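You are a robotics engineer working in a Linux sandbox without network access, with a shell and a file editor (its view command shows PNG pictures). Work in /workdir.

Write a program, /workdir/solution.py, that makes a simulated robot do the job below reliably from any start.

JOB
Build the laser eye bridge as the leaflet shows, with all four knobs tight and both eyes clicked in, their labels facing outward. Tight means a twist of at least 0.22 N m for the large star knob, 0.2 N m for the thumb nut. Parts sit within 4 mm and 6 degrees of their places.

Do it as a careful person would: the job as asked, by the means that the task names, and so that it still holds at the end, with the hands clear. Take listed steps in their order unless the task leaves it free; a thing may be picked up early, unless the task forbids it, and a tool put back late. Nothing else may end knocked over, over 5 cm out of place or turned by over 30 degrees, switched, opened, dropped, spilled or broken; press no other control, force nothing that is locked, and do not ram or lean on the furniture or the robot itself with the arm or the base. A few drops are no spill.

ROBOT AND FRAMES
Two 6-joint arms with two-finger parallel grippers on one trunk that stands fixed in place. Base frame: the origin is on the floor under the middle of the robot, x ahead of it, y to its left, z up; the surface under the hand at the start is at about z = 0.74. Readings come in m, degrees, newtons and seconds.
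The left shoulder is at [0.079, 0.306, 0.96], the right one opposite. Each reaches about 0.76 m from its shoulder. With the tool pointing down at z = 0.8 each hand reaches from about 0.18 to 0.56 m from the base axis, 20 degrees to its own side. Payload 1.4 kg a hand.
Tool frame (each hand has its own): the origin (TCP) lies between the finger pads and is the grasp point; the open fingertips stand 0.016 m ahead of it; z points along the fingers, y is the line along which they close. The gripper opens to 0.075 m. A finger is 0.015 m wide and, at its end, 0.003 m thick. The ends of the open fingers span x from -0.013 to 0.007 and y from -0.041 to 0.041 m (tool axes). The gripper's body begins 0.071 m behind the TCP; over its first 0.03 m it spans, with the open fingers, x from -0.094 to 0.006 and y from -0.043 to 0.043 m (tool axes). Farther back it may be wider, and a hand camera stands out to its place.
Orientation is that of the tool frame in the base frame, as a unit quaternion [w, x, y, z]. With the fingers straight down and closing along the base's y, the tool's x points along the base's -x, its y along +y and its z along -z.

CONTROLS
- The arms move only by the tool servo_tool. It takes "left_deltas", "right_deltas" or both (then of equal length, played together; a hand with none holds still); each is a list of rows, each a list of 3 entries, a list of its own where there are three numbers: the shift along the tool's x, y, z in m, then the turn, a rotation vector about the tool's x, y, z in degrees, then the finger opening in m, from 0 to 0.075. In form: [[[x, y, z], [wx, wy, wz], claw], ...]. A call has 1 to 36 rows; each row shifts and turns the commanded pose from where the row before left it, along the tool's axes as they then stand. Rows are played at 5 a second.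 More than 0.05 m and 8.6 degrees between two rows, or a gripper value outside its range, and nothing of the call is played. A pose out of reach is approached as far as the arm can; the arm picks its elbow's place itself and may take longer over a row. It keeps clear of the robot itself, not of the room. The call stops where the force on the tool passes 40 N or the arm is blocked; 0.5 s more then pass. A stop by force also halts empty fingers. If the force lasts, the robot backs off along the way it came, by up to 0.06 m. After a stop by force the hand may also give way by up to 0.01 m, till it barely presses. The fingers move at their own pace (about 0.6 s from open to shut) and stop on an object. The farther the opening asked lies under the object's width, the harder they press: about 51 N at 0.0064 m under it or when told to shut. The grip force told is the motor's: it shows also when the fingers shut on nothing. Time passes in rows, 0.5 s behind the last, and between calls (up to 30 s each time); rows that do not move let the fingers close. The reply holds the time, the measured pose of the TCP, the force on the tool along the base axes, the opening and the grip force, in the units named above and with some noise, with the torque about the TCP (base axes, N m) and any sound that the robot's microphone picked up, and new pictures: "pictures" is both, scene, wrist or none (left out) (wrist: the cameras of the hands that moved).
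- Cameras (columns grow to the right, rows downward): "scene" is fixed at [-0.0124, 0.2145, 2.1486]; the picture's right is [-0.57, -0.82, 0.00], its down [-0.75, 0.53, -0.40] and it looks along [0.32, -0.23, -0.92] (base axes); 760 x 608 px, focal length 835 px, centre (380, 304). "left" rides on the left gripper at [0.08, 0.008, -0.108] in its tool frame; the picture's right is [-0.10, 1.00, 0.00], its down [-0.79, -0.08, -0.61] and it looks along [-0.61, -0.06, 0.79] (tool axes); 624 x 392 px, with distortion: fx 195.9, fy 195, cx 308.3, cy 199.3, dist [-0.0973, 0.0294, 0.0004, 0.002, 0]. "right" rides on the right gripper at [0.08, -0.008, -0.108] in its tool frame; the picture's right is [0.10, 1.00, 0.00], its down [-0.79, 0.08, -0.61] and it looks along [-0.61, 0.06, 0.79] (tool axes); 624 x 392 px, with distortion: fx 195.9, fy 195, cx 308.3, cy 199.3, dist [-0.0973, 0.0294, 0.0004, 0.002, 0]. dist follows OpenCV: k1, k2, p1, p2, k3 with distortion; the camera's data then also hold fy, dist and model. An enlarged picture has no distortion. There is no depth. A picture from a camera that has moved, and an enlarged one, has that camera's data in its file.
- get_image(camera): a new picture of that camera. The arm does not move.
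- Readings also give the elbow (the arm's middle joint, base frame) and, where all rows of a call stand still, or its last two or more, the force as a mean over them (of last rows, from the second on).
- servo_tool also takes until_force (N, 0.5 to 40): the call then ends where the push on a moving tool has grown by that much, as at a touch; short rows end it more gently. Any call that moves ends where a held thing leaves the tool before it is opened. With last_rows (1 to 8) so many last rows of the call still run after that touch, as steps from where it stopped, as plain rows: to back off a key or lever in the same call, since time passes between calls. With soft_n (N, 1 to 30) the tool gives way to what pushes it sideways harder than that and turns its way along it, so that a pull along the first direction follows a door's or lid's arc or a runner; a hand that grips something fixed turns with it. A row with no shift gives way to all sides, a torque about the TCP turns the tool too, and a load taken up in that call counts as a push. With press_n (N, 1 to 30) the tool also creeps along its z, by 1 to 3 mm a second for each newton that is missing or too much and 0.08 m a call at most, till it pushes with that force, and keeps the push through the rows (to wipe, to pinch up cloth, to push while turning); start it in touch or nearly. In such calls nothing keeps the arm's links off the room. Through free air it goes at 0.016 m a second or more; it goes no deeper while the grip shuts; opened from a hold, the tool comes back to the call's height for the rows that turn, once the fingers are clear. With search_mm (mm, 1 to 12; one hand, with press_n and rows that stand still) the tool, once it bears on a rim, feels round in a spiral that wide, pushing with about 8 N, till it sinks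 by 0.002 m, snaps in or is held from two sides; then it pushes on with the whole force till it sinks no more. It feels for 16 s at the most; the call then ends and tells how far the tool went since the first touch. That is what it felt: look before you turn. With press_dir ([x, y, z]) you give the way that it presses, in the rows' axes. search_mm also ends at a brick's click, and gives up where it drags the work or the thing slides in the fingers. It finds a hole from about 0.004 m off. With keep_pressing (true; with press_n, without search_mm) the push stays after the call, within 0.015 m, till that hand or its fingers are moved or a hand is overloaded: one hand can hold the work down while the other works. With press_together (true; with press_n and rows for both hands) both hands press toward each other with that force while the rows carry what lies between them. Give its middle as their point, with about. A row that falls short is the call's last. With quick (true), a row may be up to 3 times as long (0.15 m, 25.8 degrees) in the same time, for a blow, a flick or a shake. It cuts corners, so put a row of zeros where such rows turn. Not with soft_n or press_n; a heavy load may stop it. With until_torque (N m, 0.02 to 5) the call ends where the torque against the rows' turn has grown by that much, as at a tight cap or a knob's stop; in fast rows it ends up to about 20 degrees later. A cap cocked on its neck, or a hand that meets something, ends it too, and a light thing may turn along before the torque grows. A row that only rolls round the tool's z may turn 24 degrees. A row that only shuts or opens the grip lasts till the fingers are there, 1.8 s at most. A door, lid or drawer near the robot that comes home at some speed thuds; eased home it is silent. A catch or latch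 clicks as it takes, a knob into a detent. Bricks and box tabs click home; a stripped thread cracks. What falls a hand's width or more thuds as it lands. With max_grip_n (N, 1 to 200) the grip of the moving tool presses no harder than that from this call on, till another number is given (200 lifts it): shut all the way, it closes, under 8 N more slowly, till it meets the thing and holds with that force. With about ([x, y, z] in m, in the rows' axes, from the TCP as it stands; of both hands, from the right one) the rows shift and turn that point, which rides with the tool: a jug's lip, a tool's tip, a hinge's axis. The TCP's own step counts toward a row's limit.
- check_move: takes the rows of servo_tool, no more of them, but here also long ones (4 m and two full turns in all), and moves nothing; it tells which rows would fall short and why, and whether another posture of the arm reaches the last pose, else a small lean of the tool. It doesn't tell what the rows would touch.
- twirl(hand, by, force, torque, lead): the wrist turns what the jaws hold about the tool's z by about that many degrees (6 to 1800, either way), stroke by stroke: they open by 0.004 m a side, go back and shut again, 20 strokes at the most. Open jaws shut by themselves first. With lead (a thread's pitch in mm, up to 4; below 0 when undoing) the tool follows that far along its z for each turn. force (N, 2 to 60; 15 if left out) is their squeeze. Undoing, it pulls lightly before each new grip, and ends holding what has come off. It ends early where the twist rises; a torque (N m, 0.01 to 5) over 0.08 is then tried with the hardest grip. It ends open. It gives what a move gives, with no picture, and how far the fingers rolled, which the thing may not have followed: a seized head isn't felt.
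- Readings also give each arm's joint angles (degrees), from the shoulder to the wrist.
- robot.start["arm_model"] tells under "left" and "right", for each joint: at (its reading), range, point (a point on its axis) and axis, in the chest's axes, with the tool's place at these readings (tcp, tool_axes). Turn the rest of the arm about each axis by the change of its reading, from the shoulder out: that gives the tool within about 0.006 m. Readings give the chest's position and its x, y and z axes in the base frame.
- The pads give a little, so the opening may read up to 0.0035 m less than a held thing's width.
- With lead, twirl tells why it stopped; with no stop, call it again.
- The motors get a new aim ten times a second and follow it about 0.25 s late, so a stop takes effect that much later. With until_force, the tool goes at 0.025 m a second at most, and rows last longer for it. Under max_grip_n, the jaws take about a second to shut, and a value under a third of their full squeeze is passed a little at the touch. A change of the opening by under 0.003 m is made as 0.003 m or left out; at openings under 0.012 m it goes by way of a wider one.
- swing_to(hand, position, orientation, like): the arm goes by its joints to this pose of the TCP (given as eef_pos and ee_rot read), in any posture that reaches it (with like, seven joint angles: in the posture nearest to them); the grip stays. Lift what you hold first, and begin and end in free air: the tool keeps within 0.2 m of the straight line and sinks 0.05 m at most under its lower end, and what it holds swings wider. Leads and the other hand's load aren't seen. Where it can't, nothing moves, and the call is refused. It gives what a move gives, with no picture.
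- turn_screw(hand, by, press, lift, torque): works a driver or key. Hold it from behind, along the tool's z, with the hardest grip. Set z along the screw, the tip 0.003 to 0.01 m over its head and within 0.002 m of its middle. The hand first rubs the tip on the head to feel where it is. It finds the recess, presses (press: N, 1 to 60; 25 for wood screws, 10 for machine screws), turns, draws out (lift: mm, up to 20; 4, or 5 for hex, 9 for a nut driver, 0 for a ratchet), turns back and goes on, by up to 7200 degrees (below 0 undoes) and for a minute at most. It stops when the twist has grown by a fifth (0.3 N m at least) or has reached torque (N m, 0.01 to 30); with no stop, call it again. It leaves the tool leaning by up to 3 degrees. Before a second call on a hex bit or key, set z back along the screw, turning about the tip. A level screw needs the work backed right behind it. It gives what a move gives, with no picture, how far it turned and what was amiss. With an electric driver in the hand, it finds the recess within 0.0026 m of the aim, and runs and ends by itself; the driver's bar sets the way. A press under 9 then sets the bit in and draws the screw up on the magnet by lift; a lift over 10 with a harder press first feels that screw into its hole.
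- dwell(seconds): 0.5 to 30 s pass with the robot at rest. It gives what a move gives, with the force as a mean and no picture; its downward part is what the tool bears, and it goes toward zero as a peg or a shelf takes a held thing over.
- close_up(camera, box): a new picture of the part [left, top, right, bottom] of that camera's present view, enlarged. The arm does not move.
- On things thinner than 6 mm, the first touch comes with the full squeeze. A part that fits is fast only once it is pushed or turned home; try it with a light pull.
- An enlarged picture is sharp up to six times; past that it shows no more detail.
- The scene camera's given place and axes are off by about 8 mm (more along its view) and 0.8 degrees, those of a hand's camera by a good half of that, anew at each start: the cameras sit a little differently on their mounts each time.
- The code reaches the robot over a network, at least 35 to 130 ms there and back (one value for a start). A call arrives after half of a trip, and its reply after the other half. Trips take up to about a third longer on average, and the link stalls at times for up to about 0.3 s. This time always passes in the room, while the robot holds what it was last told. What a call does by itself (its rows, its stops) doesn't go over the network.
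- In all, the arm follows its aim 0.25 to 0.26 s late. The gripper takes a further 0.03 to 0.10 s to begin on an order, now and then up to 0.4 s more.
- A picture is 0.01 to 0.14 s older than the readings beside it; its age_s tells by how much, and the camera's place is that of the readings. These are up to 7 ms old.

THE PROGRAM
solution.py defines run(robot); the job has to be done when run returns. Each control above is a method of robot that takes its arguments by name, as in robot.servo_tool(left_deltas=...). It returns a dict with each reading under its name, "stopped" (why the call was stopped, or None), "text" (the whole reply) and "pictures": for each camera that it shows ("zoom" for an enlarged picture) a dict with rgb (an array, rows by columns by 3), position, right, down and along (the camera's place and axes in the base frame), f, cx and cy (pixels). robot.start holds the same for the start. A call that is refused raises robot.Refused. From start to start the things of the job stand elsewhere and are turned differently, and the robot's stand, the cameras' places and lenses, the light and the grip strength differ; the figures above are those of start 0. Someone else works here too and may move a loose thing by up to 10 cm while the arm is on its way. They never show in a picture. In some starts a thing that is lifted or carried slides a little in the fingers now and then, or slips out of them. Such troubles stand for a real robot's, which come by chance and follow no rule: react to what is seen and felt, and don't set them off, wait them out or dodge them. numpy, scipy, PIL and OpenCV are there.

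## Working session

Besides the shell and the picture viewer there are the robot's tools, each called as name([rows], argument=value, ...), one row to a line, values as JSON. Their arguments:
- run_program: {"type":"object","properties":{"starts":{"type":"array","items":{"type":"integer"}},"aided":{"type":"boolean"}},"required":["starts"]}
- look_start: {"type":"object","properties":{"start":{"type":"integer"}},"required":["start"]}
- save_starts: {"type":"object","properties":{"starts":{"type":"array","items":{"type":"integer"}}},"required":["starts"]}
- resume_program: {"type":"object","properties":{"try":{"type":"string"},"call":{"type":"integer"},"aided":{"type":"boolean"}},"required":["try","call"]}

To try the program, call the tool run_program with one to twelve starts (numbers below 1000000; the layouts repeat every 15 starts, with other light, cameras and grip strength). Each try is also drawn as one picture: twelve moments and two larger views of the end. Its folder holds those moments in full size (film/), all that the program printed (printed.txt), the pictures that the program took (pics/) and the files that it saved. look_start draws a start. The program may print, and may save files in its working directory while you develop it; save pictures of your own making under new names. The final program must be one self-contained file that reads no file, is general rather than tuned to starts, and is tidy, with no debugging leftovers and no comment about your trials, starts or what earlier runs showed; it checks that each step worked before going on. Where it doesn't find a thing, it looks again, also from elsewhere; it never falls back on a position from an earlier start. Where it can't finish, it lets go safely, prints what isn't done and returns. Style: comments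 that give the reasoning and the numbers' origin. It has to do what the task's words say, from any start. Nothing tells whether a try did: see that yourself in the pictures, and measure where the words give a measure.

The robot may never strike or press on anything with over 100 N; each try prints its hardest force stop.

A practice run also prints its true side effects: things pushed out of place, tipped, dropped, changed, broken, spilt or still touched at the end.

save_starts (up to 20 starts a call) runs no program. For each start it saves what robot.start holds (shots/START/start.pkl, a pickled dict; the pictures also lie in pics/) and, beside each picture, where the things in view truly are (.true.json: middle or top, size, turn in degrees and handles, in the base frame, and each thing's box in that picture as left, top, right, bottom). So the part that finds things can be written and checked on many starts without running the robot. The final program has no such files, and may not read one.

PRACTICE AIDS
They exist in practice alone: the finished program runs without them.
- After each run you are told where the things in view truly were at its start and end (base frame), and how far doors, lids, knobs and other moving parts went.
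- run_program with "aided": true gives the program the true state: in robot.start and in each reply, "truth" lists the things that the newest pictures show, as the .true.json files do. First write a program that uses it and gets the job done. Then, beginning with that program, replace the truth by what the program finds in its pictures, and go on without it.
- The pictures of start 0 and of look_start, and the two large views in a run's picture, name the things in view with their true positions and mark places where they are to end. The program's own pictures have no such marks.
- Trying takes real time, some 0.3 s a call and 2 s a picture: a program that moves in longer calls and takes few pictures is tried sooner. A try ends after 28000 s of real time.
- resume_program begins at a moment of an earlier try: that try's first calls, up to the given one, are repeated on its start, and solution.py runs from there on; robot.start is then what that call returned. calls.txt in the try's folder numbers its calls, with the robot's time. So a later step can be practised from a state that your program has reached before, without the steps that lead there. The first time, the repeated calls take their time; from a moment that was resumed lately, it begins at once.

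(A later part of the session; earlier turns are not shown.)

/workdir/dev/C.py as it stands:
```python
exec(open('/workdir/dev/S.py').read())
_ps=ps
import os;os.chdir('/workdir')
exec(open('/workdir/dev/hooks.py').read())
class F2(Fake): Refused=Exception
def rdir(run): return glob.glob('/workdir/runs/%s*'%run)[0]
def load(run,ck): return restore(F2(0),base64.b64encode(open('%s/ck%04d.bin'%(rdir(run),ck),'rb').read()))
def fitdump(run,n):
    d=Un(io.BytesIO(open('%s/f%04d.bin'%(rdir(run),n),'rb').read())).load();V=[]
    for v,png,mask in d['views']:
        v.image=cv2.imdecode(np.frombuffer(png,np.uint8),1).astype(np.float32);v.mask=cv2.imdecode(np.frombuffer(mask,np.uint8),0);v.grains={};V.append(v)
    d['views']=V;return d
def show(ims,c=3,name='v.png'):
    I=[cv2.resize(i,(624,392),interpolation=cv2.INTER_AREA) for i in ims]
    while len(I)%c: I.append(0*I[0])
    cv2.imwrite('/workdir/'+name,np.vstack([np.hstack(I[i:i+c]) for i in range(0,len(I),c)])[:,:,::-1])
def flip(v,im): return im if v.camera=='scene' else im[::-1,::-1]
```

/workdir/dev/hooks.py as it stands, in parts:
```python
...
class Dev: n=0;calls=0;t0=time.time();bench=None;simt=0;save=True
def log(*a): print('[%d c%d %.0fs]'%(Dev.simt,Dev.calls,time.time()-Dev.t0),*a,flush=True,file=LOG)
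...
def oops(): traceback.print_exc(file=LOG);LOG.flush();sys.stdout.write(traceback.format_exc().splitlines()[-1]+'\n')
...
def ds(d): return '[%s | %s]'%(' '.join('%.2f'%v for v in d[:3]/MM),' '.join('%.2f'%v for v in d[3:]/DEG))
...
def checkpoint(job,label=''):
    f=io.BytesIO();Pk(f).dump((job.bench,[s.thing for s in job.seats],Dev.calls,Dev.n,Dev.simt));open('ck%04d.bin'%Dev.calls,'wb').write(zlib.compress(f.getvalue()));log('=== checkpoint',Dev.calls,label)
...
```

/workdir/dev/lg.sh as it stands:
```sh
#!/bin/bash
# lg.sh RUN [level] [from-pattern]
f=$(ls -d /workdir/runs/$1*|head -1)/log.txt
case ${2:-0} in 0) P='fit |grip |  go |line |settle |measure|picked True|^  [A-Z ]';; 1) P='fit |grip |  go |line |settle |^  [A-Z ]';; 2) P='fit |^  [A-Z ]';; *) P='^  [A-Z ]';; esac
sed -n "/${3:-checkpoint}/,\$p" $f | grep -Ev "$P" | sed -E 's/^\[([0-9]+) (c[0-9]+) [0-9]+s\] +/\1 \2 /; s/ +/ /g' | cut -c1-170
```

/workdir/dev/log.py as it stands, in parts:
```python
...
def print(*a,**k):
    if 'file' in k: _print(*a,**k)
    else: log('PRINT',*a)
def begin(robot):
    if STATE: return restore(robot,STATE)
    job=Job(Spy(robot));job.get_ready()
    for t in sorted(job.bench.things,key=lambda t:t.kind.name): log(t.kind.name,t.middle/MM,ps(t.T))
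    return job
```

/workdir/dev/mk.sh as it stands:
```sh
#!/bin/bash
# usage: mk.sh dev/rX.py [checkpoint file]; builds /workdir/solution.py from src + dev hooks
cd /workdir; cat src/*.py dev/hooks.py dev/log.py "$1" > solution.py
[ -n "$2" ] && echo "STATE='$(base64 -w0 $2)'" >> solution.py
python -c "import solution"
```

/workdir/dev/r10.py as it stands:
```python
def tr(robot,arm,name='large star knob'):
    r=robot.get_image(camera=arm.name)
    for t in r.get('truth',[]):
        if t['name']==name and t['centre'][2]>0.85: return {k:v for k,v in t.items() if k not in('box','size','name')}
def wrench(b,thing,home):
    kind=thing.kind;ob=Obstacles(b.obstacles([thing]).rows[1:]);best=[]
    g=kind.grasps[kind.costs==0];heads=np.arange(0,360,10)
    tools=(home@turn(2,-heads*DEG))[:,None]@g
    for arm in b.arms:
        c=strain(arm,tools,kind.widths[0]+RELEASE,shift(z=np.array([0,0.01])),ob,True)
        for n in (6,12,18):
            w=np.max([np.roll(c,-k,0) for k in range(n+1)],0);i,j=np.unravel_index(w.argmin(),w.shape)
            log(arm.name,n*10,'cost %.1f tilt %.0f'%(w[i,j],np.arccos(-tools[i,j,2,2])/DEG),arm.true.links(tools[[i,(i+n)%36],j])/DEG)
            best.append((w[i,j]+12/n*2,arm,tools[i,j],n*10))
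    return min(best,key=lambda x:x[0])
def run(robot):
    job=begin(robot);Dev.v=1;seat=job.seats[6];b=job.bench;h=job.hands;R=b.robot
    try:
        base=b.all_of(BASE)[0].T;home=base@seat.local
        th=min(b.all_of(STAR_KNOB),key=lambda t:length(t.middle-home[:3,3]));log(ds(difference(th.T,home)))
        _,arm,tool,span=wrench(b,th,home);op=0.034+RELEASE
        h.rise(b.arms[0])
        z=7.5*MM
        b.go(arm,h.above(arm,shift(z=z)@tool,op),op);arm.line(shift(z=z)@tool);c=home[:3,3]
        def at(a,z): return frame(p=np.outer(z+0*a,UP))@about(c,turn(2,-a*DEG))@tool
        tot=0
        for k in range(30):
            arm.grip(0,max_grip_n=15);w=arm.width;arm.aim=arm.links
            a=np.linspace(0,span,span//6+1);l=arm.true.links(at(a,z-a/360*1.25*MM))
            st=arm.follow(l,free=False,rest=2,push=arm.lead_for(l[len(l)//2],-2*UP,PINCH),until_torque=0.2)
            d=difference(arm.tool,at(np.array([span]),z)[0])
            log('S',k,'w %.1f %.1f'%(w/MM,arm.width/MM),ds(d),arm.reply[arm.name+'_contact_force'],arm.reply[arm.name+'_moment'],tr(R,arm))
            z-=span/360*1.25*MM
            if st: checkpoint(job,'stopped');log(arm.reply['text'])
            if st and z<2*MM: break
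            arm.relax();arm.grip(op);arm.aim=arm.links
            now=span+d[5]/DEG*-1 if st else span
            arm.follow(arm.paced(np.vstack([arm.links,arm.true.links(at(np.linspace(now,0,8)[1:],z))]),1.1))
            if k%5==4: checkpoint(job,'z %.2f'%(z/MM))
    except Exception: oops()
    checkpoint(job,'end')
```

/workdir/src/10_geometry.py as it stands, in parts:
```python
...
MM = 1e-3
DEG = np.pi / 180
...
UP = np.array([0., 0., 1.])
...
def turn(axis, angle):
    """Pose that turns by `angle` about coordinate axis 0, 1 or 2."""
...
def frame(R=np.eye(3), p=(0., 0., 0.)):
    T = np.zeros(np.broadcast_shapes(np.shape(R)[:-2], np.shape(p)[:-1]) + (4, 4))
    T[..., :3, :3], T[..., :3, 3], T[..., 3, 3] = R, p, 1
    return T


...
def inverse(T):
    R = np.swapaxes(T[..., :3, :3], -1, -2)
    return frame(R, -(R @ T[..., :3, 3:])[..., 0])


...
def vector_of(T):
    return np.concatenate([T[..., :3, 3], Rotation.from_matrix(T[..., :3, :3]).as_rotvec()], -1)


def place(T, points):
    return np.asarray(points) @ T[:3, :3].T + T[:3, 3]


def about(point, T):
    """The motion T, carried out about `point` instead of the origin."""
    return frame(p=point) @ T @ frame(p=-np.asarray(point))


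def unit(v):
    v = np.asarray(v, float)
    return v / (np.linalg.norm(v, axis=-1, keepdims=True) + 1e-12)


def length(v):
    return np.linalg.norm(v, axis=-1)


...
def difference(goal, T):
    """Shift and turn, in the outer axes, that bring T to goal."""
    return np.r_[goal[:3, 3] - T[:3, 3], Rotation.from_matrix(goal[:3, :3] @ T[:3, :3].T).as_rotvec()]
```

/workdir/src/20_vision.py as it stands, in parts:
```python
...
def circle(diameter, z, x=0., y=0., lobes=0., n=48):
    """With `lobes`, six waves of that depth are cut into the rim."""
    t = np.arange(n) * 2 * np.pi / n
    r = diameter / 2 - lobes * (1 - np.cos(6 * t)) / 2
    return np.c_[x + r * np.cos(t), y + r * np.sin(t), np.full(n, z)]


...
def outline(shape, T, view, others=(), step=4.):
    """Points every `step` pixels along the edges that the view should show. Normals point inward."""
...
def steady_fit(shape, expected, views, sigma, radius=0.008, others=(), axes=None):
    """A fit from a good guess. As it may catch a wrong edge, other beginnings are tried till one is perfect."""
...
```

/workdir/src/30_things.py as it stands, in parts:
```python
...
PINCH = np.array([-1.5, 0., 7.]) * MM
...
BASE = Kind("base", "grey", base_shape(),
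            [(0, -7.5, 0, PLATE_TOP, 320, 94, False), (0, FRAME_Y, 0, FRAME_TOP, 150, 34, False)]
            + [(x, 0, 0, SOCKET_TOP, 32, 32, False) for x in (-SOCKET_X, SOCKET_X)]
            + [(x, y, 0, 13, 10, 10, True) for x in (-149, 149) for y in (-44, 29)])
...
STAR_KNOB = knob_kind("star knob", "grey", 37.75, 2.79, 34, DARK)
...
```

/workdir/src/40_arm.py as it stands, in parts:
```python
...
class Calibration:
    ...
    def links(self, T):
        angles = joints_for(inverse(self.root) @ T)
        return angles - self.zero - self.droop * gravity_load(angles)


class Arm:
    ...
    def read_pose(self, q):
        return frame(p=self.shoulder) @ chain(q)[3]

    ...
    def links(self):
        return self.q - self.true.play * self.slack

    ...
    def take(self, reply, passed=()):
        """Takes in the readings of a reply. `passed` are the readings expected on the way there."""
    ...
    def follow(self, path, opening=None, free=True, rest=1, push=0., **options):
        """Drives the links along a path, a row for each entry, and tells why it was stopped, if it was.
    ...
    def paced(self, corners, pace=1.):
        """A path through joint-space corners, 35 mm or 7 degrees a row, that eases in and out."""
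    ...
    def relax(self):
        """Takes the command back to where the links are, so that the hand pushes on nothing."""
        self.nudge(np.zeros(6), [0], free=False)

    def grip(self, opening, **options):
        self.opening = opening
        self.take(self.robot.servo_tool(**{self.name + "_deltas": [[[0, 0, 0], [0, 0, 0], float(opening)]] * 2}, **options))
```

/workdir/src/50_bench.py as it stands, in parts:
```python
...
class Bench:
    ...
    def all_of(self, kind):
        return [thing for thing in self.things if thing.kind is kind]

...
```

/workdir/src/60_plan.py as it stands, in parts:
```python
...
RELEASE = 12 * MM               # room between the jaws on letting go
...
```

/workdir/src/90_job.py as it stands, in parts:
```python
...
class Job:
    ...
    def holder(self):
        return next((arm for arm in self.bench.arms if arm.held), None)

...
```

```bash
cd /workdir; dev/lg.sh 026 1 '.' | cut -c1-260 | sed "s/'//g"; grep -n "^\[.*S " runs/026_start2/log.txt | sed -E "s/.*\{//" | tail -30 | cut -c1-150 | tr -d "' " | awk 'NR%2==0'
```

```text
472 c372 [0.25 1.85 7.92 | 0.76 0.14 3.85]
472 c372 left 60 cost 1.9 tilt 65 [[-52.53 44.66 76.9 1.21 -38.17 -20.7 ]
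 [-36.68 42.21 82.58 -5.59 29.61 16.16]]
472 c372 left 120 cost inf tilt 180 [[ -41.13 117.07 13.37 -130.01 -1.44 -48.05]
 [ -43.23 114.44 13.37 -127.41 -1.46 -165.95]]
472 c372 left 180 cost inf tilt 180 [[ -41.13 117.07 13.37 -130.01 -1.44 -48.05]
 [ -46.84 114.79 13.37 -127.79 -1.49 137.66]]
472 c372 right 60 cost 0.5 tilt 30 [[ 17.72 27.86 83.34 40.49 -21.04 -38.49]
 [ 24.42 25.13 87.69 34.61 10.62 21.26]]
472 c372 right 120 cost 1.1 tilt 45 [[ 11.18 28.5 86.58 39.68 -42.63 -61.41]
 [ 32.9 31.15 81.34 46.74 41.03 66.37]]
472 c372 right 180 cost 9.5 tilt 10 [[ 23.26 46.25 50.15 78.11 -11.68 -87.39]
 [ 20.36 46.29 50.18 78.9 8.38 89.65]]
497 c380 S 0 w 35.4 35.4 [0.81 -0.22 -2.70 | 0.14 0.22 -0.03] [-1.1, -2.6, 0.3] [0.11, -0.07, 0.1] {centre: [0.505, -0.125, 0.915], yaw: -59.0, tilt: 0, foot_top_z
511 c386 S 1 w 35.4 35.4 [-0.38 -0.29 -0.83 | -0.04 0.22 0.28] [-1.5, -3.1, 1.6] [0.04, -0.04, 0.11] {centre: [0.504, -0.125, 0.915], yaw: -179.0, tilt: 0, foot_to
525 c392 S 2 w 35.4 35.4 [0.11 0.21 -1.24 | 0.12 0.23 0.13] [-2.9, -2.3, 0.4] [-0.02, -0.09, 0.12] {centre: [0.505, -0.125, 0.915], yaw: 61.0, tilt: 0, foot_top_z
540 c398 S 3 w 35.4 35.4 [-0.41 -0.70 -0.80 | -0.12 0.18 0.16] [-1.9, -2.6, 1.3] [0.03, -0.02, 0.1] {centre: [0.504, -0.126, 0.914], yaw: -58.0, tilt: 0, foot_top_
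555 c404 S 4 w 35.4 35.4 [-0.54 0.61 -0.87 | 0.27 0.28 0.06] [-2.6, -3.2, 1.2] [0.13, -0.08, 0.06] {centre: [0.505, -0.125, 0.914], yaw: -178.0, tilt: 0, foot_top_
562 c407 === checkpoint 407 z 5.42
571 c410 S 5 w 35.4 35.4 [-0.25 0.47 -0.03 | -0.08 0.26 -0.09] [-3.1, -2.3, 0.0] [0.09, -0.11, 0.06] {centre: [0.505, -0.125, 0.913], yaw: 62.0, tilt: 0, foot_top_
585 c416 S 6 w 35.7 35.7 [-0.08 0.40 -1.80 | 0.11 0.16 -0.03] [-1.2, -2.8, 0.7] [0.11, -0.09, 0.08] {centre: [0.505, -0.125, 0.913], yaw: -57.0, tilt: 0, foot_top_
599 c422 S 7 w 35.7 35.7 [-0.16 0.32 -0.46 | -0.08 0.04 0.11] [-1.7, -3.2, 0.5] [0.07, -0.04, 0.07] {centre: [0.505, -0.125, 0.912], yaw: -177.0, tilt: 0, foot_top
613 c428 S 8 w 35.7 35.7 [-0.14 0.10 -1.41 | 0.26 0.24 0.38] [-2.0, -3.1, 0.4] [0.03, -0.04, 0.12] {centre: [0.505, -0.125, 0.912], yaw: 63.0, tilt: 0, foot_top_z
629 c434 S 9 w 35.7 35.7 [0.85 0.18 -1.02 | -0.02 0.15 -0.19] [-0.8, -1.0, 1.6] [0.14, -0.09, 0.05] {centre: [0.505, -0.125, 0.912], yaw: -57.0, tilt: 0, foot_top_
635 c437 === checkpoint 437 z 3.33
644 c440 S 10 w 35.7 35.7 [-0.09 0.36 -1.42 | 0.15 0.44 -0.05] [-2.1, -3.1, 0.8] [0.1, -0.05, 0.1] {centre: [0.505, -0.125, 0.911], yaw: -177.0, tilt: 0, foot_top_
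658 c446 S 11 w 35.7 35.7 [0.41 0.06 -1.66 | 0.11 0.27 0.11] [-2.5, -3.5, -0.3] [0.08, -0.03, 0.11] {centre: [0.505, -0.125, 0.911], yaw: 63.0, tilt: 0, foot_top_z
673 c452 S 12 w 35.7 35.7 [-0.32 0.56 -0.90 | 0.10 0.61 0.20] [-2.4, -3.0, 0.2] [0.11, -0.05, 0.06] {centre: [0.505, -0.125, 0.91], yaw: -57.0, tilt: 0, foot_top_z
687 c458 S 13 w 35.7 35.7 [-0.05 0.95 -1.15 | 0.05 0.16 -0.05] [-2.6, -3.3, 0.2] [0.12, -0.08, 0.05] {centre: [0.505, -0.124, 0.91], yaw: -176.0, tilt: 0, foot_top
703 c464 S 14 w 35.7 35.7 [0.08 -0.04 -0.57 | 0.16 0.16 0.19] [-2.1, -2.6, -0.6] [0.06, 0.0, 0.11] {centre: [0.505, -0.125, 0.91], yaw: 64.0, tilt: 0, foot_top_z:
710 c467 === checkpoint 467 z 1.25
718 c470 S 15 w 35.7 35.7 [-0.12 0.53 -1.17 | 0.19 0.24 -0.10] [-2.4, -2.9, -0.1] [0.13, -0.13, 0.1] {centre: [0.505, -0.125, 0.909], yaw: -57.0, tilt: 0, foot_top
734 c476 S 16 w 35.7 35.7 [-0.03 0.39 -1.12 | 0.22 0.22 0.03] [-1.7, -2.9, 0.2] [0.1, -0.07, 0.12] {centre: [0.505, -0.125, 0.909], yaw: -176.0, tilt: 0, foot_top_
749 c482 S 17 w 35.7 35.7 [0.04 0.35 -0.05 | 0.05 0.31 0.23] [-2.2, -3.3, 0.5] [0.05, -0.11, 0.06] {centre: [0.505, -0.125, 0.908], yaw: 65.0, tilt: 0, foot_top_z
763 c488 S 18 w 35.7 34.5 [1.75 -1.32 -0.76 | -0.24 -0.18 -0.31] [-1.2, -3.7, 0.5] [-0.03, -0.05, 0.03] {centre: [0.504, -0.125, 0.908], yaw: 46.0, tilt: 0, foot_t
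777 c494 S 19 w 34.5 35.1 [-2.36 1.79 -0.43 | 0.03 1.00 0.46] [-2.6, -3.4, 0.6] [-0.02, 0.02, 0.17] {centre: [0.505, -0.125, 0.908], yaw: 43.0, tilt: 0, foot_top_z
784 c497 === checkpoint 497 z -0.83
791 c500 S 20 w 34.8 35.4 [-1.91 1.64 -1.33 | -0.11 0.77 0.66] [-3.1, -2.8, 0.6] [0.08, -0.03, 0.12] {centre: [0.505, -0.125, 0.908], yaw: 42.0, tilt: 0, foot_top_
805 c506 S 21 w 35.1 35.4 [-1.96 1.44 -1.31 | 0.16 0.64 0.85] [-6.0, -5.9, -0.2] [0.07, -0.03, 0.16] {centre: [0.505, -0.125, 0.908], yaw: 41.0, tilt: 0, foot_top_
819 c512 S 22 w 35.1 35.4 [-2.52 1.91 -1.56 | 0.05 0.62 0.65] [-1.7, -2.8, 0.3] [-0.1, 0.08, 0.17] {centre: [0.505, -0.125, 0.908], yaw: 40.0, tilt: 0, foot_top_z
832 c518 S 23 w 35.1 35.4 [-2.41 1.58 -0.93 | 0.31 1.09 0.80] [-1.9, -2.7, 0.4] [0.02, 0.1, 0.18] {centre: [0.505, -0.125, 0.908], yaw: 40.0, tilt: 0, foot_top_z:
848 c524 S 24 w 35.4 35.7 [-1.82 1.32 -1.09 | -0.15 0.70 0.79] [-2.5, -3.5, 1.0] [0.02, 0.02, 0.23] {centre: [0.505, -0.125, 0.908], yaw: 39.0, tilt: 0, foot_top_z
854 c527 === checkpoint 527 z -2.92
862 c530 S 25 w 35.4 35.7 [-1.24 1.19 0.09 | -0.04 0.86 0.50] [-3.2, -3.8, 0.7] [0.01, 0.07, 0.25] {centre: [0.505, -0.125, 0.908], yaw: 38.0, tilt: 0, foot_top_z
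875 c536 S 26 w 35.7 35.7 [-0.27 0.33 -1.64 | -0.18 0.97 0.61] [-1.5, -2.4, 0.8] [0.03, 0.03, 0.2] {centre: [0.505, -0.125, 0.908], yaw: 37.0, tilt: 0, foot_top_z
889 c542 S 27 w 35.7 35.7 [0.33 -0.26 -1.36 | -0.39 0.59 0.83] [-1.7, -3.0, -0.3] [0.03, 0.05, 0.22] {centre: [0.504, -0.125, 0.908], yaw: 37.0, tilt: 0, foot_top_
903 c548 S 28 w 35.7 35.7 [-0.06 -0.10 -1.65 | -0.41 0.50 0.90] [-1.2, -2.6, -0.3] [-0.01, 0.07, 0.21] {centre: [0.504, -0.125, 0.908], yaw: 36.0, tilt: 0, foot_to
916 c554 S 29 w 35.7 36.0 [-0.59 0.27 -0.75 | -0.48 0.89 1.33] [-1.2, -3.3, 1.2] [-0.04, 0.0, 0.3] {centre: [0.505, -0.125, 0.908], yaw: 32.0, tilt: 0, foot_top_z
923 c557 === checkpoint 557 z -5.00
923 c557 === checkpoint 557 end
centre:[0.504,-0.125,0.915],yaw:-179.0,tilt:0,foot_top_z:[0.901,0.929]}
centre:[0.504,-0.126,0.914],yaw:-58.0,tilt:0,foot_top_z:[0.901,0.928]}
centre:[0.505,-0.125,0.913],yaw:62.0,tilt:0,foot_top_z:[0.9,0.927]}
centre:[0.505,-0.125,0.912],yaw:-177.0,tilt:0,foot_top_z:[0.899,0.926]}
centre:[0.505,-0.125,0.912],yaw:-57.0,tilt:0,foot_top_z:[0.898,0.925]}
centre:[0.505,-0.125,0.911],yaw:63.0,tilt:0,foot_top_z:[0.897,0.924]}
centre:[0.505,-0.124,0.91],yaw:-176.0,tilt:0,foot_top_z:[0.897,0.923]}
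centre:[0.505,-0.125,0.909],yaw:-57.0,tilt:0,foot_top_z:[0.896,0.923]}
centre:[0.505,-0.125,0.908],yaw:65.0,tilt:0,foot_top_z:[0.895,0.922]}
centre:[0.505,-0.125,0.908],yaw:43.0,tilt:0,foot_top_z:[0.895,0.922]}
centre:[0.505,-0.125,0.908],yaw:41.0,tilt:0,foot_top_z:[0.895,0.922]}
centre:[0.505,-0.125,0.908],yaw:40.0,tilt:0,foot_top_z:[0.895,0.922]}
centre:[0.505,-0.125,0.908],yaw:38.0,tilt:0,foot_top_z:[0.895,0.922]}
centre:[0.504,-0.125,0.908],yaw:37.0,tilt:0,foot_top_z:[0.895,0.922]}
centre:[0.505,-0.125,0.908],yaw:32.0,tilt:0,foot_top_z:[0.895,0.922]}
```

```bash
cd /workdir; grep "S 29" runs/026_start2/log.txt | sed -E "s/.*\{//"; python - <<'E'
s=open('/workdir/dev/r10.py').read()
s=s[:s.index('def run(robot)')]+'''def run(robot):
    job=begin(robot);Dev.v=1;seat=job.seats[6];b=job.bench;h=job.hands;R=b.robot
    try:
        base=b.all_of(BASE)[0].T;home=base@seat.local
        th=min(b.all_of(STAR_KNOB),key=lambda t:length(t.middle-home[:3,3]))
        _,arm,tool,span=wrench(b,th,home);op=0.034+RELEASE
        z=1.25*MM;c=home[:3,3]
        def at(a,z): return frame(p=np.outer(z+0*a,UP))@about(c,turn(2,-a*DEG))@tool
        for k in range(3):
            arm.grip(0,max_grip_n=15);w=arm.width;arm.aim=arm.links
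            a=np.linspace(0,span,span//6+1);l=arm.true.links(at(a,z-a/360*1.25*MM))
            st=arm.follow(l,free=False,rest=2)
            z-=span/360*1.25*MM
            arm.relax();arm.grip(op);arm.aim=arm.links
            arm.follow(arm.paced(np.vstack([arm.links,arm.true.links(at(np.linspace(span,0,8)[1:],z))]),1.1))
        checkpoint(job,'before')
        arm.grip(0,max_grip_n=200);arm.grip(0);arm.aim=arm.links;T0=arm.tool;c=place(T0,PINCH)
        for a in np.arange(2,91,2.):
            T=about(c,turn(2,-a*DEG))@T0
            arm.follow(arm.true.links(T),free=False,rest=2)
            t=tr(R,arm)
            log('A',a,'w %.1f'%(arm.width/MM),arm.reply[arm.name+'_finger_force'],ds(difference(arm.tool,T)),arm.reply[arm.name+'_contact_force'],arm.reply[arm.name+'_moment'],t['yaw'],t['centre'][2])
    except Exception: oops()
    checkpoint(job,'end')
'''
open('/workdir/dev/r11.py','w').write(s)
E
dev/mk.sh dev/r11.py runs/026_start2/ck0467.bin
```

```text
'centre': [0.505, -0.125, 0.908], 'yaw': 32.0, 'tilt': 0, 'foot_top_z': [0.895, 0.922]}
```

resume_program(try="026_start2", call=467, aided=true)

```text
start 2: the program ran to its end; ended at 809 s after 107 calls; force stops 0; side effects: bridge knob is still touched; picture: runs/027_start2/film.png
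truly, at the start (base frame, m): cross bar middle [0.675, -0.198, 0.754], turned 86.0 degrees; bridge post middle [0.63, 0.32, 0.823], turned -90.0 degrees; height spacer middle [0.357, 0.082, 0.749], turned -174.0 degrees; sensor hanger middle [0.536, -0.247, 0.769], turned -32.0 degrees; bridge post middle [0.63, 0.26, 0.823], turned -90.0 degrees; height spacer middle [0.604, 0.416, 0.749], turned 30.0 degrees; sensor hanger middle [0.564, -0.13, 0.769], turned 123.0 degrees; reflector strip middle [0.389, -0.473, 0.748], turned 136.0 degrees; large star knob middle [0.486, 0.276, 0.753], turned -149.0 degrees; thumb nut middle [0.432, 0.082, 0.753], turned 0.0 degrees; laser eye middle [0.237, -0.171, 0.748], turned 25.0 degrees; large star knob middle [0.535, 0.358, 0.753], turned -169.0 degrees; thumb nut middle [0.562, 0.231, 0.753], turned 74.0 degrees; laser eye middle [0.356, -0.147, 0.748], turned 157.0 degrees
truly, at the end (base frame, m): cross bar middle [0.506, -0.001, 0.894], turned 89.0 degrees; bridge post middle [0.505, -0.125, 0.827], turned -92.0 degrees; height spacer middle [0.505, -0.125, 0.87], turned 146.0 degrees; sensor hanger middle [0.536, -0.247, 0.769], turned -32.0 degrees; bridge post middle [0.506, 0.125, 0.827], turned -90.0 degrees; height spacer middle [0.506, 0.124, 0.87], turned 0.0 degrees; sensor hanger middle [0.564, -0.13, 0.769], turned 123.0 degrees; reflector strip middle [0.483, 0.0, 0.756], turned -90.0 degrees; large star knob middle [0.486, 0.276, 0.753], turned -149.0 degrees; thumb nut middle [0.432, 0.082, 0.753], turned 0.0 degrees; laser eye middle [0.237, -0.171, 0.748], turned 25.0 degrees; large star knob middle [0.504, -0.125, 0.908], turned 9.0 degrees; thumb nut middle [0.562, 0.231, 0.753], turned 74.0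 degrees; laser eye middle [0.356, -0.147, 0.748], turned 157.0 degrees; leaflet middle [0.839, 0.109, 0.873], turned -86.0 degrees
```

```bash
cd /workdir; dev/lg.sh 027 1 'before' | cut -c1-200 | sed -E 's/^[0-9]+ c[0-9]+ //'
```

```text
=== checkpoint 482 before
A 2.0 w 35.1 58.0 [0.37 0.67 0.73 | 0.02 0.13 0.64] [4.7, -0.8, 0.3] [0.0, -0.02, 0.13] 62.0 0.908
A 4.0 w 35.1 57.4 [0.14 0.50 0.61 | 0.20 -0.05 0.81] [5.2, -1.1, -0.7] [-0.01, -0.01, 0.16] 61.0 0.908
A 6.0 w 35.1 58.5 [0.31 0.28 0.41 | 0.21 -0.02 0.94] [5.0, -1.1, 1.0] [-0.14, 0.07, 0.15] 59.0 0.908
A 8.0 w 35.1 58.1 [0.10 0.42 0.39 | 0.21 -0.06 0.86] [4.5, -1.2, 0.7] [-0.07, 0.07, 0.2] 57.0 0.908
A 10.0 w 35.1 58.1 [-0.02 0.26 0.38 | 0.24 -0.01 1.25] [5.1, 0.0, 0.0] [-0.09, 0.07, 0.2] 55.0 0.908
A 12.0 w 35.1 58.3 [0.09 0.38 0.34 | 0.24 -0.01 1.33] [4.9, -1.5, 0.4] [-0.01, 0.1, 0.26] 53.0 0.908
A 14.0 w 35.1 58.0 [-0.07 0.54 0.45 | 0.23 -0.11 1.29] [4.6, -0.6, -0.2] [-0.03, 0.11, 0.32] 51.0 0.908
A 16.0 w 35.1 58.2 [-0.17 0.37 0.30 | 0.21 -0.22 1.50] [5.4, -0.8, -0.2] [-0.08, 0.15, 0.34] 49.0 0.908
A 18.0 w 35.1 57.7 [-0.07 0.41 0.39 | 0.20 -0.20 1.52] [4.6, -1.3, -0.4] [-0.01, 0.1, 0.34] 47.0 0.908
A 20.0 w 35.1 58.3 [-0.15 0.33 0.43 | 0.18 -0.28 1.88] [5.8, -2.3, 1.5] [0.0, 0.16, 0.37] 46.0 0.908
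A 22.0 w 35.1 58.3 [-0.03 0.32 0.38 | 0.13 -0.20 1.91] [5.1, -2.3, 0.1] [0.08, 0.11, 0.47] 44.0 0.908
A 24.0 w 35.1 58.6 [0.12 0.33 0.30 | 0.05 -0.17 1.99] [4.7, -2.5, -0.1] [0.08, 0.18, 0.45] 42.0 0.908
A 26.0 w 35.1 57.8 [-0.01 0.17 0.44 | 0.07 -0.22 2.40] [4.6, -2.5, -0.7] [0.01, 0.14, 0.52] 40.0 0.908
A 28.0 w 35.1 57.9 [0.03 0.25 0.25 | 0.07 -0.11 2.60] [5.3, -2.9, 0.3] [0.08, 0.15, 0.59] 39.0 0.908
A 30.0 w 35.1 57.9 [0.06 -0.01 0.20 | -0.07 -0.13 2.46] [5.2, -1.5, -0.3] [0.07, 0.13, 0.59] 36.0 0.908
A 32.0 w 35.1 58.2 [-0.10 -0.15 0.27 | -0.10 -0.18 2.47] [6.2, -1.9, 0.2] [0.11, 0.19, 0.62] 34.0 0.908
A 34.0 w 35.1 57.7 [-0.04 -0.09 0.22 | -0.13 -0.06 2.80] [5.1, -2.0, 0.4] [0.07, 0.16, 0.67] 33.0 0.908
A 36.0 w 35.1 57.9 [-0.24 -0.12 0.27 | -0.24 -0.20 2.96] [5.3, -2.3, 0.8] [0.08, 0.21, 0.75] 31.0 0.908
A 38.0 w 35.1 57.5 [-0.25 0.12 0.24 | -0.72 -0.16 2.92] [6.1, -1.5, 0.7] [0.06, 0.21, 0.77] 30.0 0.908
A 40.0 w 35.1 57.6 [-0.17 0.05 0.14 | -0.73 -0.21 3.26] [5.8, -1.8, 0.0] [-0.02, 0.16, 0.76] 29.0 0.908
A 42.0 w 35.1 58.1 [-0.22 -0.01 0.13 | -0.81 -0.28 3.65] [5.8, -2.0, 0.4] [0.0, 0.17, 0.77] 27.0 0.908
A 44.0 w 35.4 57.9 [0.08 0.22 -0.20 | -1.01 -0.23 3.32] [5.7, -2.2, 0.3] [0.0, 0.23, 0.78] 26.0 0.908
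A 46.0 w 35.4 57.6 [0.11 0.55 0.20 | -1.17 -0.15 3.63] [9.0, -1.9, 0.2] [0.1, 0.24, 0.96] 26.0 0.908
A 48.0 w 35.4 57.7 [0.52 0.75 -0.06 | -1.02 -0.18 3.27] [4.2, -1.0, 0.2] [-0.02, 0.2, 0.76] 25.0 0.908
A 50.0 w 35.4 57.8 [0.86 0.71 -0.08 | -1.03 -0.07 3.61] [4.9, -0.9, -0.2] [-0.1, 0.17, 0.7] 25.0 0.908
A 52.0 w 35.4 58.1 [0.91 0.90 0.16 | -0.91 -0.31 3.11] [7.9, -0.8, 0.3] [-0.04, 0.27, 0.73] 24.0 0.908
A 54.0 w 35.4 57.8 [0.84 0.62 -0.02 | -0.99 -0.14 3.03] [4.5, -0.8, -0.7] [-0.04, 0.18, 0.58] 24.0 0.908
A 56.0 w 35.4 58.3 [0.79 0.61 -0.30 | -0.97 0.08 2.92] [3.4, -0.9, 0.0] [-0.01, 0.21, 0.59] 23.0 0.908
A 58.0 w 35.4 57.6 [0.38 0.53 -0.25 | -0.92 0.24 3.31] [5.3, -1.8, 0.1] [0.01, 0.26, 0.73] 23.0 0.908
A 60.0 w 35.4 58.5 [0.28 0.28 -0.62 | -0.99 0.34 3.90] [-0.6, -4.4, 1.6] [0.15, 0.3, 0.93] 22.0 0.908
A 62.0 w 35.4 58.6 [0.00 0.23 -0.56 | -1.01 0.49 3.27] [0.7, -3.3, 2.4] [-0.03, 0.42, 0.76] 22.0 0.908
A 64.0 w 35.4 58.1 [-0.14 0.10 -0.53 | -1.11 0.48 3.93] [-0.6, -4.9, 1.9] [0.15, 0.28, 0.97] 21.0 0.908
A 66.0 w 35.4 58.1 [-0.42 -0.12 -0.58 | -1.08 0.61 4.29] [-2.5, -5.9, 0.1] [0.1, 0.07, 1.04] 20.0 0.908
A 68.0 w 35.7 57.8 [-0.83 -0.13 -0.57 | -1.14 0.67 4.63] [-2.0, -6.6, -0.4] [0.17, 0.06, 1.07] 18.0 0.908
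A 70.0 w 35.7 57.8 [-0.95 -0.09 -0.61 | -1.15 0.65 4.67] [-3.4, -6.5, -1.3] [0.22, 0.11, 1.12] 16.0 0.908
A 72.0 w 35.7 58.1 [-1.04 -0.11 -0.44 | -1.15 0.90 4.98] [-1.7, -7.2, 0.0] [0.18, 0.14, 1.16] 15.0 0.908
A 74.0 w 35.7 58.0 [-1.41 0.00 -0.35 | -1.14 0.93 4.91] [-0.6, -5.2, -0.7] [0.31, 0.15, 1.17] 13.0 0.908
A 76.0 w 35.7 58.3 [-1.40 -0.16 -0.57 | -1.17 1.19 4.94] [-1.5, -6.4, -1.0] [0.3, 0.18, 1.3] 11.0 0.908
A 78.0 w 35.4 58.4 [-0.53 0.08 -0.50 | -1.30 0.89 3.79] [-1.9, -6.1, -0.9] [0.28, 0.13, 0.87] 11.0 0.908
A 80.0 w 35.4 57.7 [-0.31 0.21 -0.54 | -1.20 0.97 3.49] [-0.9, -4.5, -0.1] [0.07, 0.08, 0.72] 10.0 0.908
A 82.0 w 35.4 57.7 [0.27 -0.25 -0.44 | -1.10 1.14 3.34] [-1.6, -4.2, -0.2] [0.08, 0.04, 0.74] 10.0 0.908
A 84.0 w 35.4 57.9 [0.41 -0.34 -0.40 | -1.00 1.30 3.24] [-2.0, -4.8, -0.8] [0.08, 0.09, 0.69] 10.0 0.908
A 86.0 w 35.4 58.1 [0.03 0.01 -0.55 | -0.85 1.12 2.94] [-1.7, -4.3, -0.8] [0.1, 0.05, 0.68] 9.0 0.908
A 88.0 w 35.7 58.2 [-0.46 -0.06 -0.55 | -0.62 1.03 3.07] [-1.0, -5.3, -1.4] [0.11, 0.05, 0.69] 9.0 0.908
A 90.0 w 35.4 57.5 [-0.99 -0.05 -0.65 | -0.04 1.11 2.47] [-1.9, -4.2, 0.0] [0.11, 0.04, 0.55] 9.0 0.908
=== checkpoint 574 end
```

```bash
cd /workdir
dev/lg.sh 025 3 '.' | grep -E "fit|TRUTH|measure" | head -30 | cut -c1-140; sed -n '/^def outline/,/^def seek/p' src/20_vision.py
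```

```text
448 c338 fit star knob q 0.81 n 137 [1.09 -0.23 -0.01 | 0.08 -0.12 -0.12] pic 374
448 c338 fit seat q 0.65 n 521 [3.08 3.43 0.64 | 0.00 -0.00 0.01] pic 376
448 c338 fit seat q 0.46 n 45 [-0.23 -0.79 0.02 | -0.00 0.00 -0.00] pic 378
448 c338 measure: part-home [-8.05 -2.84 22.19 | -0.26 -0.41 0.23] depth 9.0 seat-nominal [2.85 2.63 0.67 | 0.00 -0.00 0.01]
451 c342 fit star knob q 0.80 n 199 [-0.43 0.22 0.01 | 0.05 0.27 -0.23] pic 380
451 c342 fit seat q 0.69 n 563 [1.81 1.36 1.16 | 0.00 0.00 0.03] pic 382
451 c342 fit seat q 0.56 n 51 [-0.33 -0.81 0.02 | -0.00 0.00 -0.00] pic 384
451 c342 measure: part-home [1.42 1.63 13.06 | -0.35 -0.17 -0.39] depth 9.0 seat-nominal [1.48 0.55 1.18 | 0.00 0.00 0.02]
453 c345 fit star knob q 0.80 n 198 [-0.01 -0.02 0.02 | -0.00 0.05 -0.13] pic 386
453 c345 fit seat q 0.68 n 587 [1.96 1.25 1.30 | 0.00 0.00 0.02] pic 388
453 c345 fit seat q 0.50 n 46 [-0.30 -0.79 0.03 | -0.00 0.00 -0.00] pic 390
453 c345 measure: part-home [0.03 0.23 12.51 | -0.54 0.16 -0.99] depth 9.0 seat-nominal [1.66 0.47 1.32 | 0.00 0.00 0.02]
453 c346 TRUTH {'centre': [0.509, -0.126, 0.92], 'yaw': 126.0, 'tilt': 1, 'foot_top_z': [0.907, 0.934]}
456 c349 fit star knob q 0.81 n 206 [0.04 -0.02 -0.01 | 0.01 0.03 -0.14] pic 392
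456 c349 fit seat q 0.74 n 567 [2.09 1.26 0.62 | 0.00 0.00 -0.01] pic 394
456 c349 fit seat q 0.39 n 20 [-0.03 -0.05 -0.00 | -0.00 0.00 -0.00] pic 396
456 c349 measure: part-home [-0.16 -0.72 9.58 | -0.35 0.37 -1.14] depth 9.0 seat-nominal [2.09 1.26 0.62 | 0.00 0.00 -0.01]
456 c350 TRUTH {'centre': [0.509, -0.126, 0.917], 'yaw': 127.0, 'tilt': 0, 'foot_top_z': [0.904, 0.931]}
458 c352 TRUTH {'centre': [0.508, -0.127, 0.917], 'yaw': 117.0, 'tilt': 0, 'foot_top_z': [0.904, 0.931]}
459 c354 TRUTH {'centre': [0.508, -0.127, 0.917], 'yaw': 106.0, 'tilt': 0, 'foot_top_z': [0.904, 0.931]}
461 c356 TRUTH {'centre': [0.507, -0.127, 0.917], 'yaw': 96.0, 'tilt': 1, 'foot_top_z': [0.904, 0.931]}
462 c358 TRUTH {'centre': [0.507, -0.127, 0.917], 'yaw': 87.0, 'tilt': 0, 'foot_top_z': [0.904, 0.931]}
464 c360 TRUTH {'centre': [0.506, -0.127, 0.917], 'yaw': 77.0, 'tilt': 1, 'foot_top_z': [0.904, 0.931]}
465 c362 TRUTH {'centre': [0.505, -0.127, 0.917], 'yaw': 67.0, 'tilt': 1, 'foot_top_z': [0.904, 0.931]}
466 c364 TRUTH {'centre': [0.505, -0.126, 0.916], 'yaw': 61.0, 'tilt': 0, 'foot_top_z': [0.902, 0.929]}
466 c366 fit star knob q 0.82 n 215 [0.54 -0.22 -0.44 | 0.08 -1.31 0.13] pic 398
466 c366 fit seat q 0.47 n 230 [-0.71 -0.36 -0.21 | 0.00 0.00 -0.03] pic 400
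466 c366 fit seat q 0.74 n 24 [0.01 0.00 -0.00 | -0.00 -0.00 0.00] pic 402
466 c366 measure: part-home [0.58 2.74 7.84 | 0.59 0.56 -70.70] depth 9.0 seat-nominal [-0.71 -0.36 -0.21 | 0.00 0.00 -0.03]
472 c371 fit star knob q 0.72 n 183 [0.37 -0.53 0.30 | 0.01 -0.00 4.58] pic 404
def outline(shape, T, view, others=(), step=4.):
    """Points every `step` pixels along the edges that the view should show. Normals point inward."""
    E = shape.table
    eye = place(inverse(T), view.T[:3, 3])
    sight = eye - (E[:, 0:3] + E[:, 3:6]) / 2
    front1, front2 = (E[:, 6:9] * sight).sum(1) > 0, (E[:, 9:12] * sight).sum(1) > 0
    rim = (front1 != front2) | (front1 & (E[:, 6:9] == E[:, 9:12]).all(1))
    keep = rim | (front1 & front2 & (E[:, 18] > 0))
    E, rim = E[keep], rim[keep]
    ends, depth = view.project(place(T, E[:, :6].reshape(-1, 2, 3)))
    count = np.where((depth > 0.01).all(1), np.minimum(length(ends[:, 0] - ends[:, 1]) / step, 250), 0)
    first = np.r_[0, np.cumsum(count)]
    t = np.arange(0.5, first[-1])
    k = np.searchsorted(first, t, "right") - 1
    points = E[k, :3] + (E[k, 3:6] - E[k, :3]) * ((t - first[k]) / count[k])[:, None]
    ok = view.shows(place(T, points))
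    ok[ok] = ~shape.hides(points[ok], eye)
    for other, pose in others:
        back = inverse(pose)
        ok[ok] = ~other.hides(place(back @ T, points[ok]), place(back, view.T[:3, 3]), -0.3 * MM)
    points, E, rim = points[ok], E[k[ok]], rim[k[ok]]
    pixels, ahead, inside = view.project(place(T, [points, points + 1e-4 * unit(E[:, 3:6] - E[:, :3]),
                                                   points + 1e-4 * E[:, 12:15]]))[0]
    normals = unit(ahead - pixels)[:, ::-1] * [-1, 1]
    normals *= np.where((normals * (inside - pixels)).sum(1) < 0, -1, 1)[:, None]
    return Outline(points, pixels, normals, E[:, 15:18] * rim[:, None], E[:, 19] * np.where(rim, 1, E[:, 18]))


def nearest_edges(view, line, reach):
    """For each point of an outline: the way along its normal to the likeliest edge, and its clarity."""
    s = np.arange(-np.ceil(reach) - 2, np.ceil(reach) + 2.01, 0.5)
    across, along = line.normals[:, None, None], line.normals[:, None, None, ::-1] * [1, -1]
    profile = view.sample(line.pixels[:, None, None] + s[:, None, None] * across
                          + np.array([-1.5, 0, 1.5])[:, None] * along).mean(2)
    slope = (profile[:, 4:] + profile[:, 3:-1] - profile[:, 1:-3] - profile[:, :-4]) / 2
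    rise = np.where(line.tint.any(1)[:, None], np.maximum((slope * line.tint[:, None]).sum(2), 0), length(slope))
    s, middle = s[3:-3], rise[:, 1:-1]
    peak = (middle >= rise[:, :-2]) & (middle > rise[:, 2:])
    j = np.argmax(peak * np.sqrt(middle) * np.exp(-0.5 * (s / (0.8 * reach)) ** 2), 1)
    i = np.arange(len(j))
    a, b, c = rise[i, j], rise[i, j + 1], rise[i, j + 2]
    offset = s[j] + 0.25 * np.clip((a - c) / np.minimum(a - 2 * b + c, -1e-6), -1, 1)
    return offset, np.clip((b - 5) / 20, 0, 1) * peak[i, j]          # the cameras' grain is under 5 levels


def fit(shape, expected, views, sigma, reach=(6, 4, 3, 2, 1.5), others=(), axes=None, start=None):
    """Moves a shape till its edges lie on the pictures' edges.

    It may stray from `expected` by about `sigma`, counted in `axes` (a frame in the world; if left
    out, level axes at its origin). Quality is the share of the outline that was found within a pixel;
    the few points that alone fix some direction, like the ends of a bar, count more.
    """
    axes = frame(p=expected[:3, 3]) if axes is None else axes
    inner = inverse(axes) @ expected
    x = np.zeros(6) if start is None else vector_of(inverse(axes) @ start @ inverse(inner))
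    prior = np.diag(sigma ** -2.)
    for span in reach:
        poses = axes @ pose_of(x + 1e-5 * np.vstack([np.zeros(6), np.eye(6)])) @ inner
        rows = []
        for view in views:
            line = outline(shape, poses[0], view, others)
            if len(line.points) > 2:
                moved = view.project(line.points @ np.swapaxes(poses[1:, :3, :3], 1, 2) + poses[1:, None, :3, 3])[0]
                slopes = ((moved - line.pixels) * line.normals).sum(2).T / 1e-5
                rows.append(np.c_[(slopes, *nearest_edges(view, line, span), line.weight)])
        if not rows:
            return Fit(poses[0], 0., 0, np.diag(sigma ** 2))
        rows = np.vstack(rows)
        J, (offset, clarity, weight), step = rows[:, :6], rows[:, 6:].T, np.zeros(6)
        weight = weight * min(1, 100 / weight.sum())        # neighbours err alike, so more points add nothing
        for scale in span / np.arange(1, 5):
            w = clarity * weight / (1 + ((offset - J @ step) / max(scale, 0.35)) ** 2) ** 2 / max(1, span / 2) ** 2
            H = J.T @ (J * w[:, None]) + prior
            step = np.linalg.solve(H, J.T @ (w * offset) - prior @ x)
        x = x + step
    found = (np.abs(offset - J @ step) < 1) & (clarity > 0)
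    leverage = weight * (J @ np.linalg.inv(J.T @ (J * weight[:, None]) + prior) * J).sum(1)
    quality = found @ (weight / weight.sum() + leverage / leverage.sum()) / 2
    return Fit(axes @ pose_of(x) @ inner, quality, int(found.sum()), np.linalg.inv(H))


def seek(shape, poses, view, radius, others=(), level=True, step=2):
```

```bash
cd /workdir; cat > dev/t21.py <<'E'
exec(open('/workdir/dev/C.py').read())
ims=[]
for n in (386,392):
    d=fitdump('025',n);v=d['views'][0]
    f=steady_fit(STAR_KNOB.shape,d['T'],d['views'],d['sigma'],**d['k']);print(n,f.quality,ds(difference(f.T,d['r'])),'sight',unit(f.T[:3,3]-v.T[:3,3]),np.sqrt(np.diag(f.cov if hasattr(f,'cov') else f[3]))[:3]/MM)
    if n==386:
      for v in d['views']:
        im=cv2.resize(v.image.clip(0,255).astype(np.uint8),None,fx=2,fy=2,interpolation=cv2.INTER_CUBIC)
        im=(255*(im/255.)**0.6).astype(np.uint8)
        for p in outline(STAR_KNOB.shape,f.T,v,d['k']['others'],6).pixels: cv2.circle(im,tuple(np.round((p*2+.5)*16).astype(int).tolist()),18,(255,255,0),-1,cv2.LINE_AA,4)
        ims.append(im[::-1,::-1])
cv2.imwrite('v.png',np.vstack([ims[1]])[:,:,::-1])
E
python dev/t21.py
```

```text
386 0.9164134448975085 [1.64 -0.86 -0.25 | -0.00 0.03 -0.08] sight [ 0.91 -0.4  -0.13] [0.22 0.08 0.46]
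392 0.9296182991704759 [1.60 -0.83 -0.25 | -0.02 0.00 -0.07] sight [ 0.91 -0.4  -0.13] [0.21 0.08 0.45]
```

View /workdir/v.png

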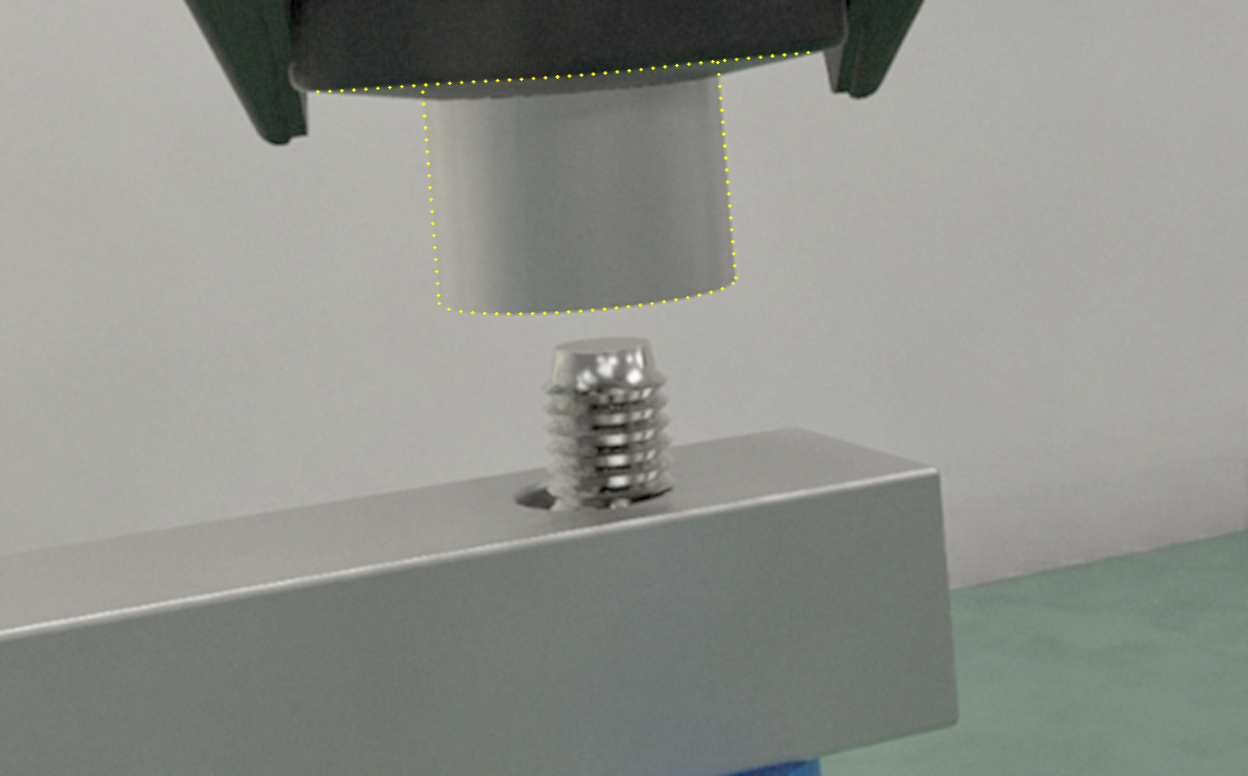

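```bash
cd /workdir; python - <<'E'
s=open('/workdir/dev/r10.py').read()
s=s[:s.index('def wrench')]+'''def run(robot):
    job=begin(robot);Dev.v=1;seat=job.seats[6];b=job.bench;h=job.hands;R=b.robot
    try:
        arm=job.holder();T0=arm.tool;log('lead',(arm.sent-arm.q)/DEG,'sag',arm.sag/DEG)
        def rep(l,r): 
            arm.take(r);log(l,ds(difference(arm.tool,T0)),r[arm.name+'_contact_force'],tr(R,arm),'|',[x for x in r['text'].split('\\n') if not x.startswith(('left_','right_','chest','time'))])
        down=(-arm.read_pose(arm.q)[2,:3]).tolist();row=[[0,0,0],[0,0,0],0.]
        rep('search',R.servo_tool(left_deltas=[row]*2,press_n=6,search_mm=6,press_dir=down))
        rep('still',R.servo_tool(left_deltas=[row]*3))
        rep('tiny',R.servo_tool(left_deltas=[[[0,0.0002,0],[0,0,0],0.]]+[row]*2))
        rep('open',R.servo_tool(left_deltas=[[[0,0,0],[0,0,0],0.046]]*5))
        rep('back',R.servo_tool(left_deltas=[[[0,0,-0.005],[0,0,0],0.046]]*6+[[[0,0,0],[0,0,0],0.046]]))
        log(ds(vector_of(inverse(T0)@arm.tool)))
    except Exception: oops()
'''
open('/workdir/dev/r12.py','w').write(s)
E
dev/mk.sh dev/r12.py runs/025_start2/ck0350.bin
```

```text
(no output)
```

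resume_program(try="025_start2", call=350, aided=true)

```text
start 2: the program ran to its end; ended at 469 s after 10 calls; force stops 0; side effects: none; picture: runs/028_start2/film.png
truly, at the start (base frame, m): cross bar middle [0.675, -0.198, 0.754], turned 86.0 degrees; bridge post middle [0.63, 0.32, 0.823], turned -90.0 degrees; height spacer middle [0.357, 0.082, 0.749], turned -174.0 degrees; sensor hanger middle [0.536, -0.247, 0.769], turned -32.0 degrees; bridge post middle [0.63, 0.26, 0.823], turned -90.0 degrees; height spacer middle [0.604, 0.416, 0.749], turned 30.0 degrees; sensor hanger middle [0.564, -0.13, 0.769], turned 123.0 degrees; reflector strip middle [0.389, -0.473, 0.748], turned 136.0 degrees; large star knob middle [0.486, 0.276, 0.753], turned -149.0 degrees; thumb nut middle [0.432, 0.082, 0.753], turned 0.0 degrees; laser eye middle [0.237, -0.171, 0.748], turned 25.0 degrees; large star knob middle [0.535, 0.358, 0.753], turned -169.0 degrees; thumb nut middle [0.562, 0.231, 0.753], turned 74.0 degrees; laser eye middle [0.356, -0.147, 0.748], turned 157.0 degrees
truly, at the end (base frame, m): cross bar middle [0.506, -0.001, 0.893], turned 90.0 degrees; bridge post middle [0.505, -0.125, 0.827], turned -90.0 degrees; height spacer middle [0.506, -0.126, 0.87], turned 152.0 degrees; sensor hanger middle [0.536, -0.247, 0.769], turned -32.0 degrees; bridge post middle [0.505, 0.125, 0.827], turned -90.0 degrees; height spacer middle [0.506, 0.125, 0.87], turned 1.0 degrees; sensor hanger middle [0.566, -0.145, 0.759], turned 130.0 degrees; reflector strip middle [0.483, 0.0, 0.756], turned -90.0 degrees; large star knob middle [0.486, 0.276, 0.753], turned -149.0 degrees; thumb nut middle [0.432, 0.082, 0.753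], turned 0.0 degrees; laser eye middle [0.237, -0.171, 0.748], turned 25.0 degrees; large star knob middle [0.496, -0.21, 0.755], turned -123.0 degrees; thumb nut middle [0.562, 0.231, 0.753], turned 74.0 degrees; laser eye middle [0.356, -0.147, 0.748], turned 157.0 degrees; leaflet middle [0.839, 0.109, 0.873], turned -86.0 degrees
```

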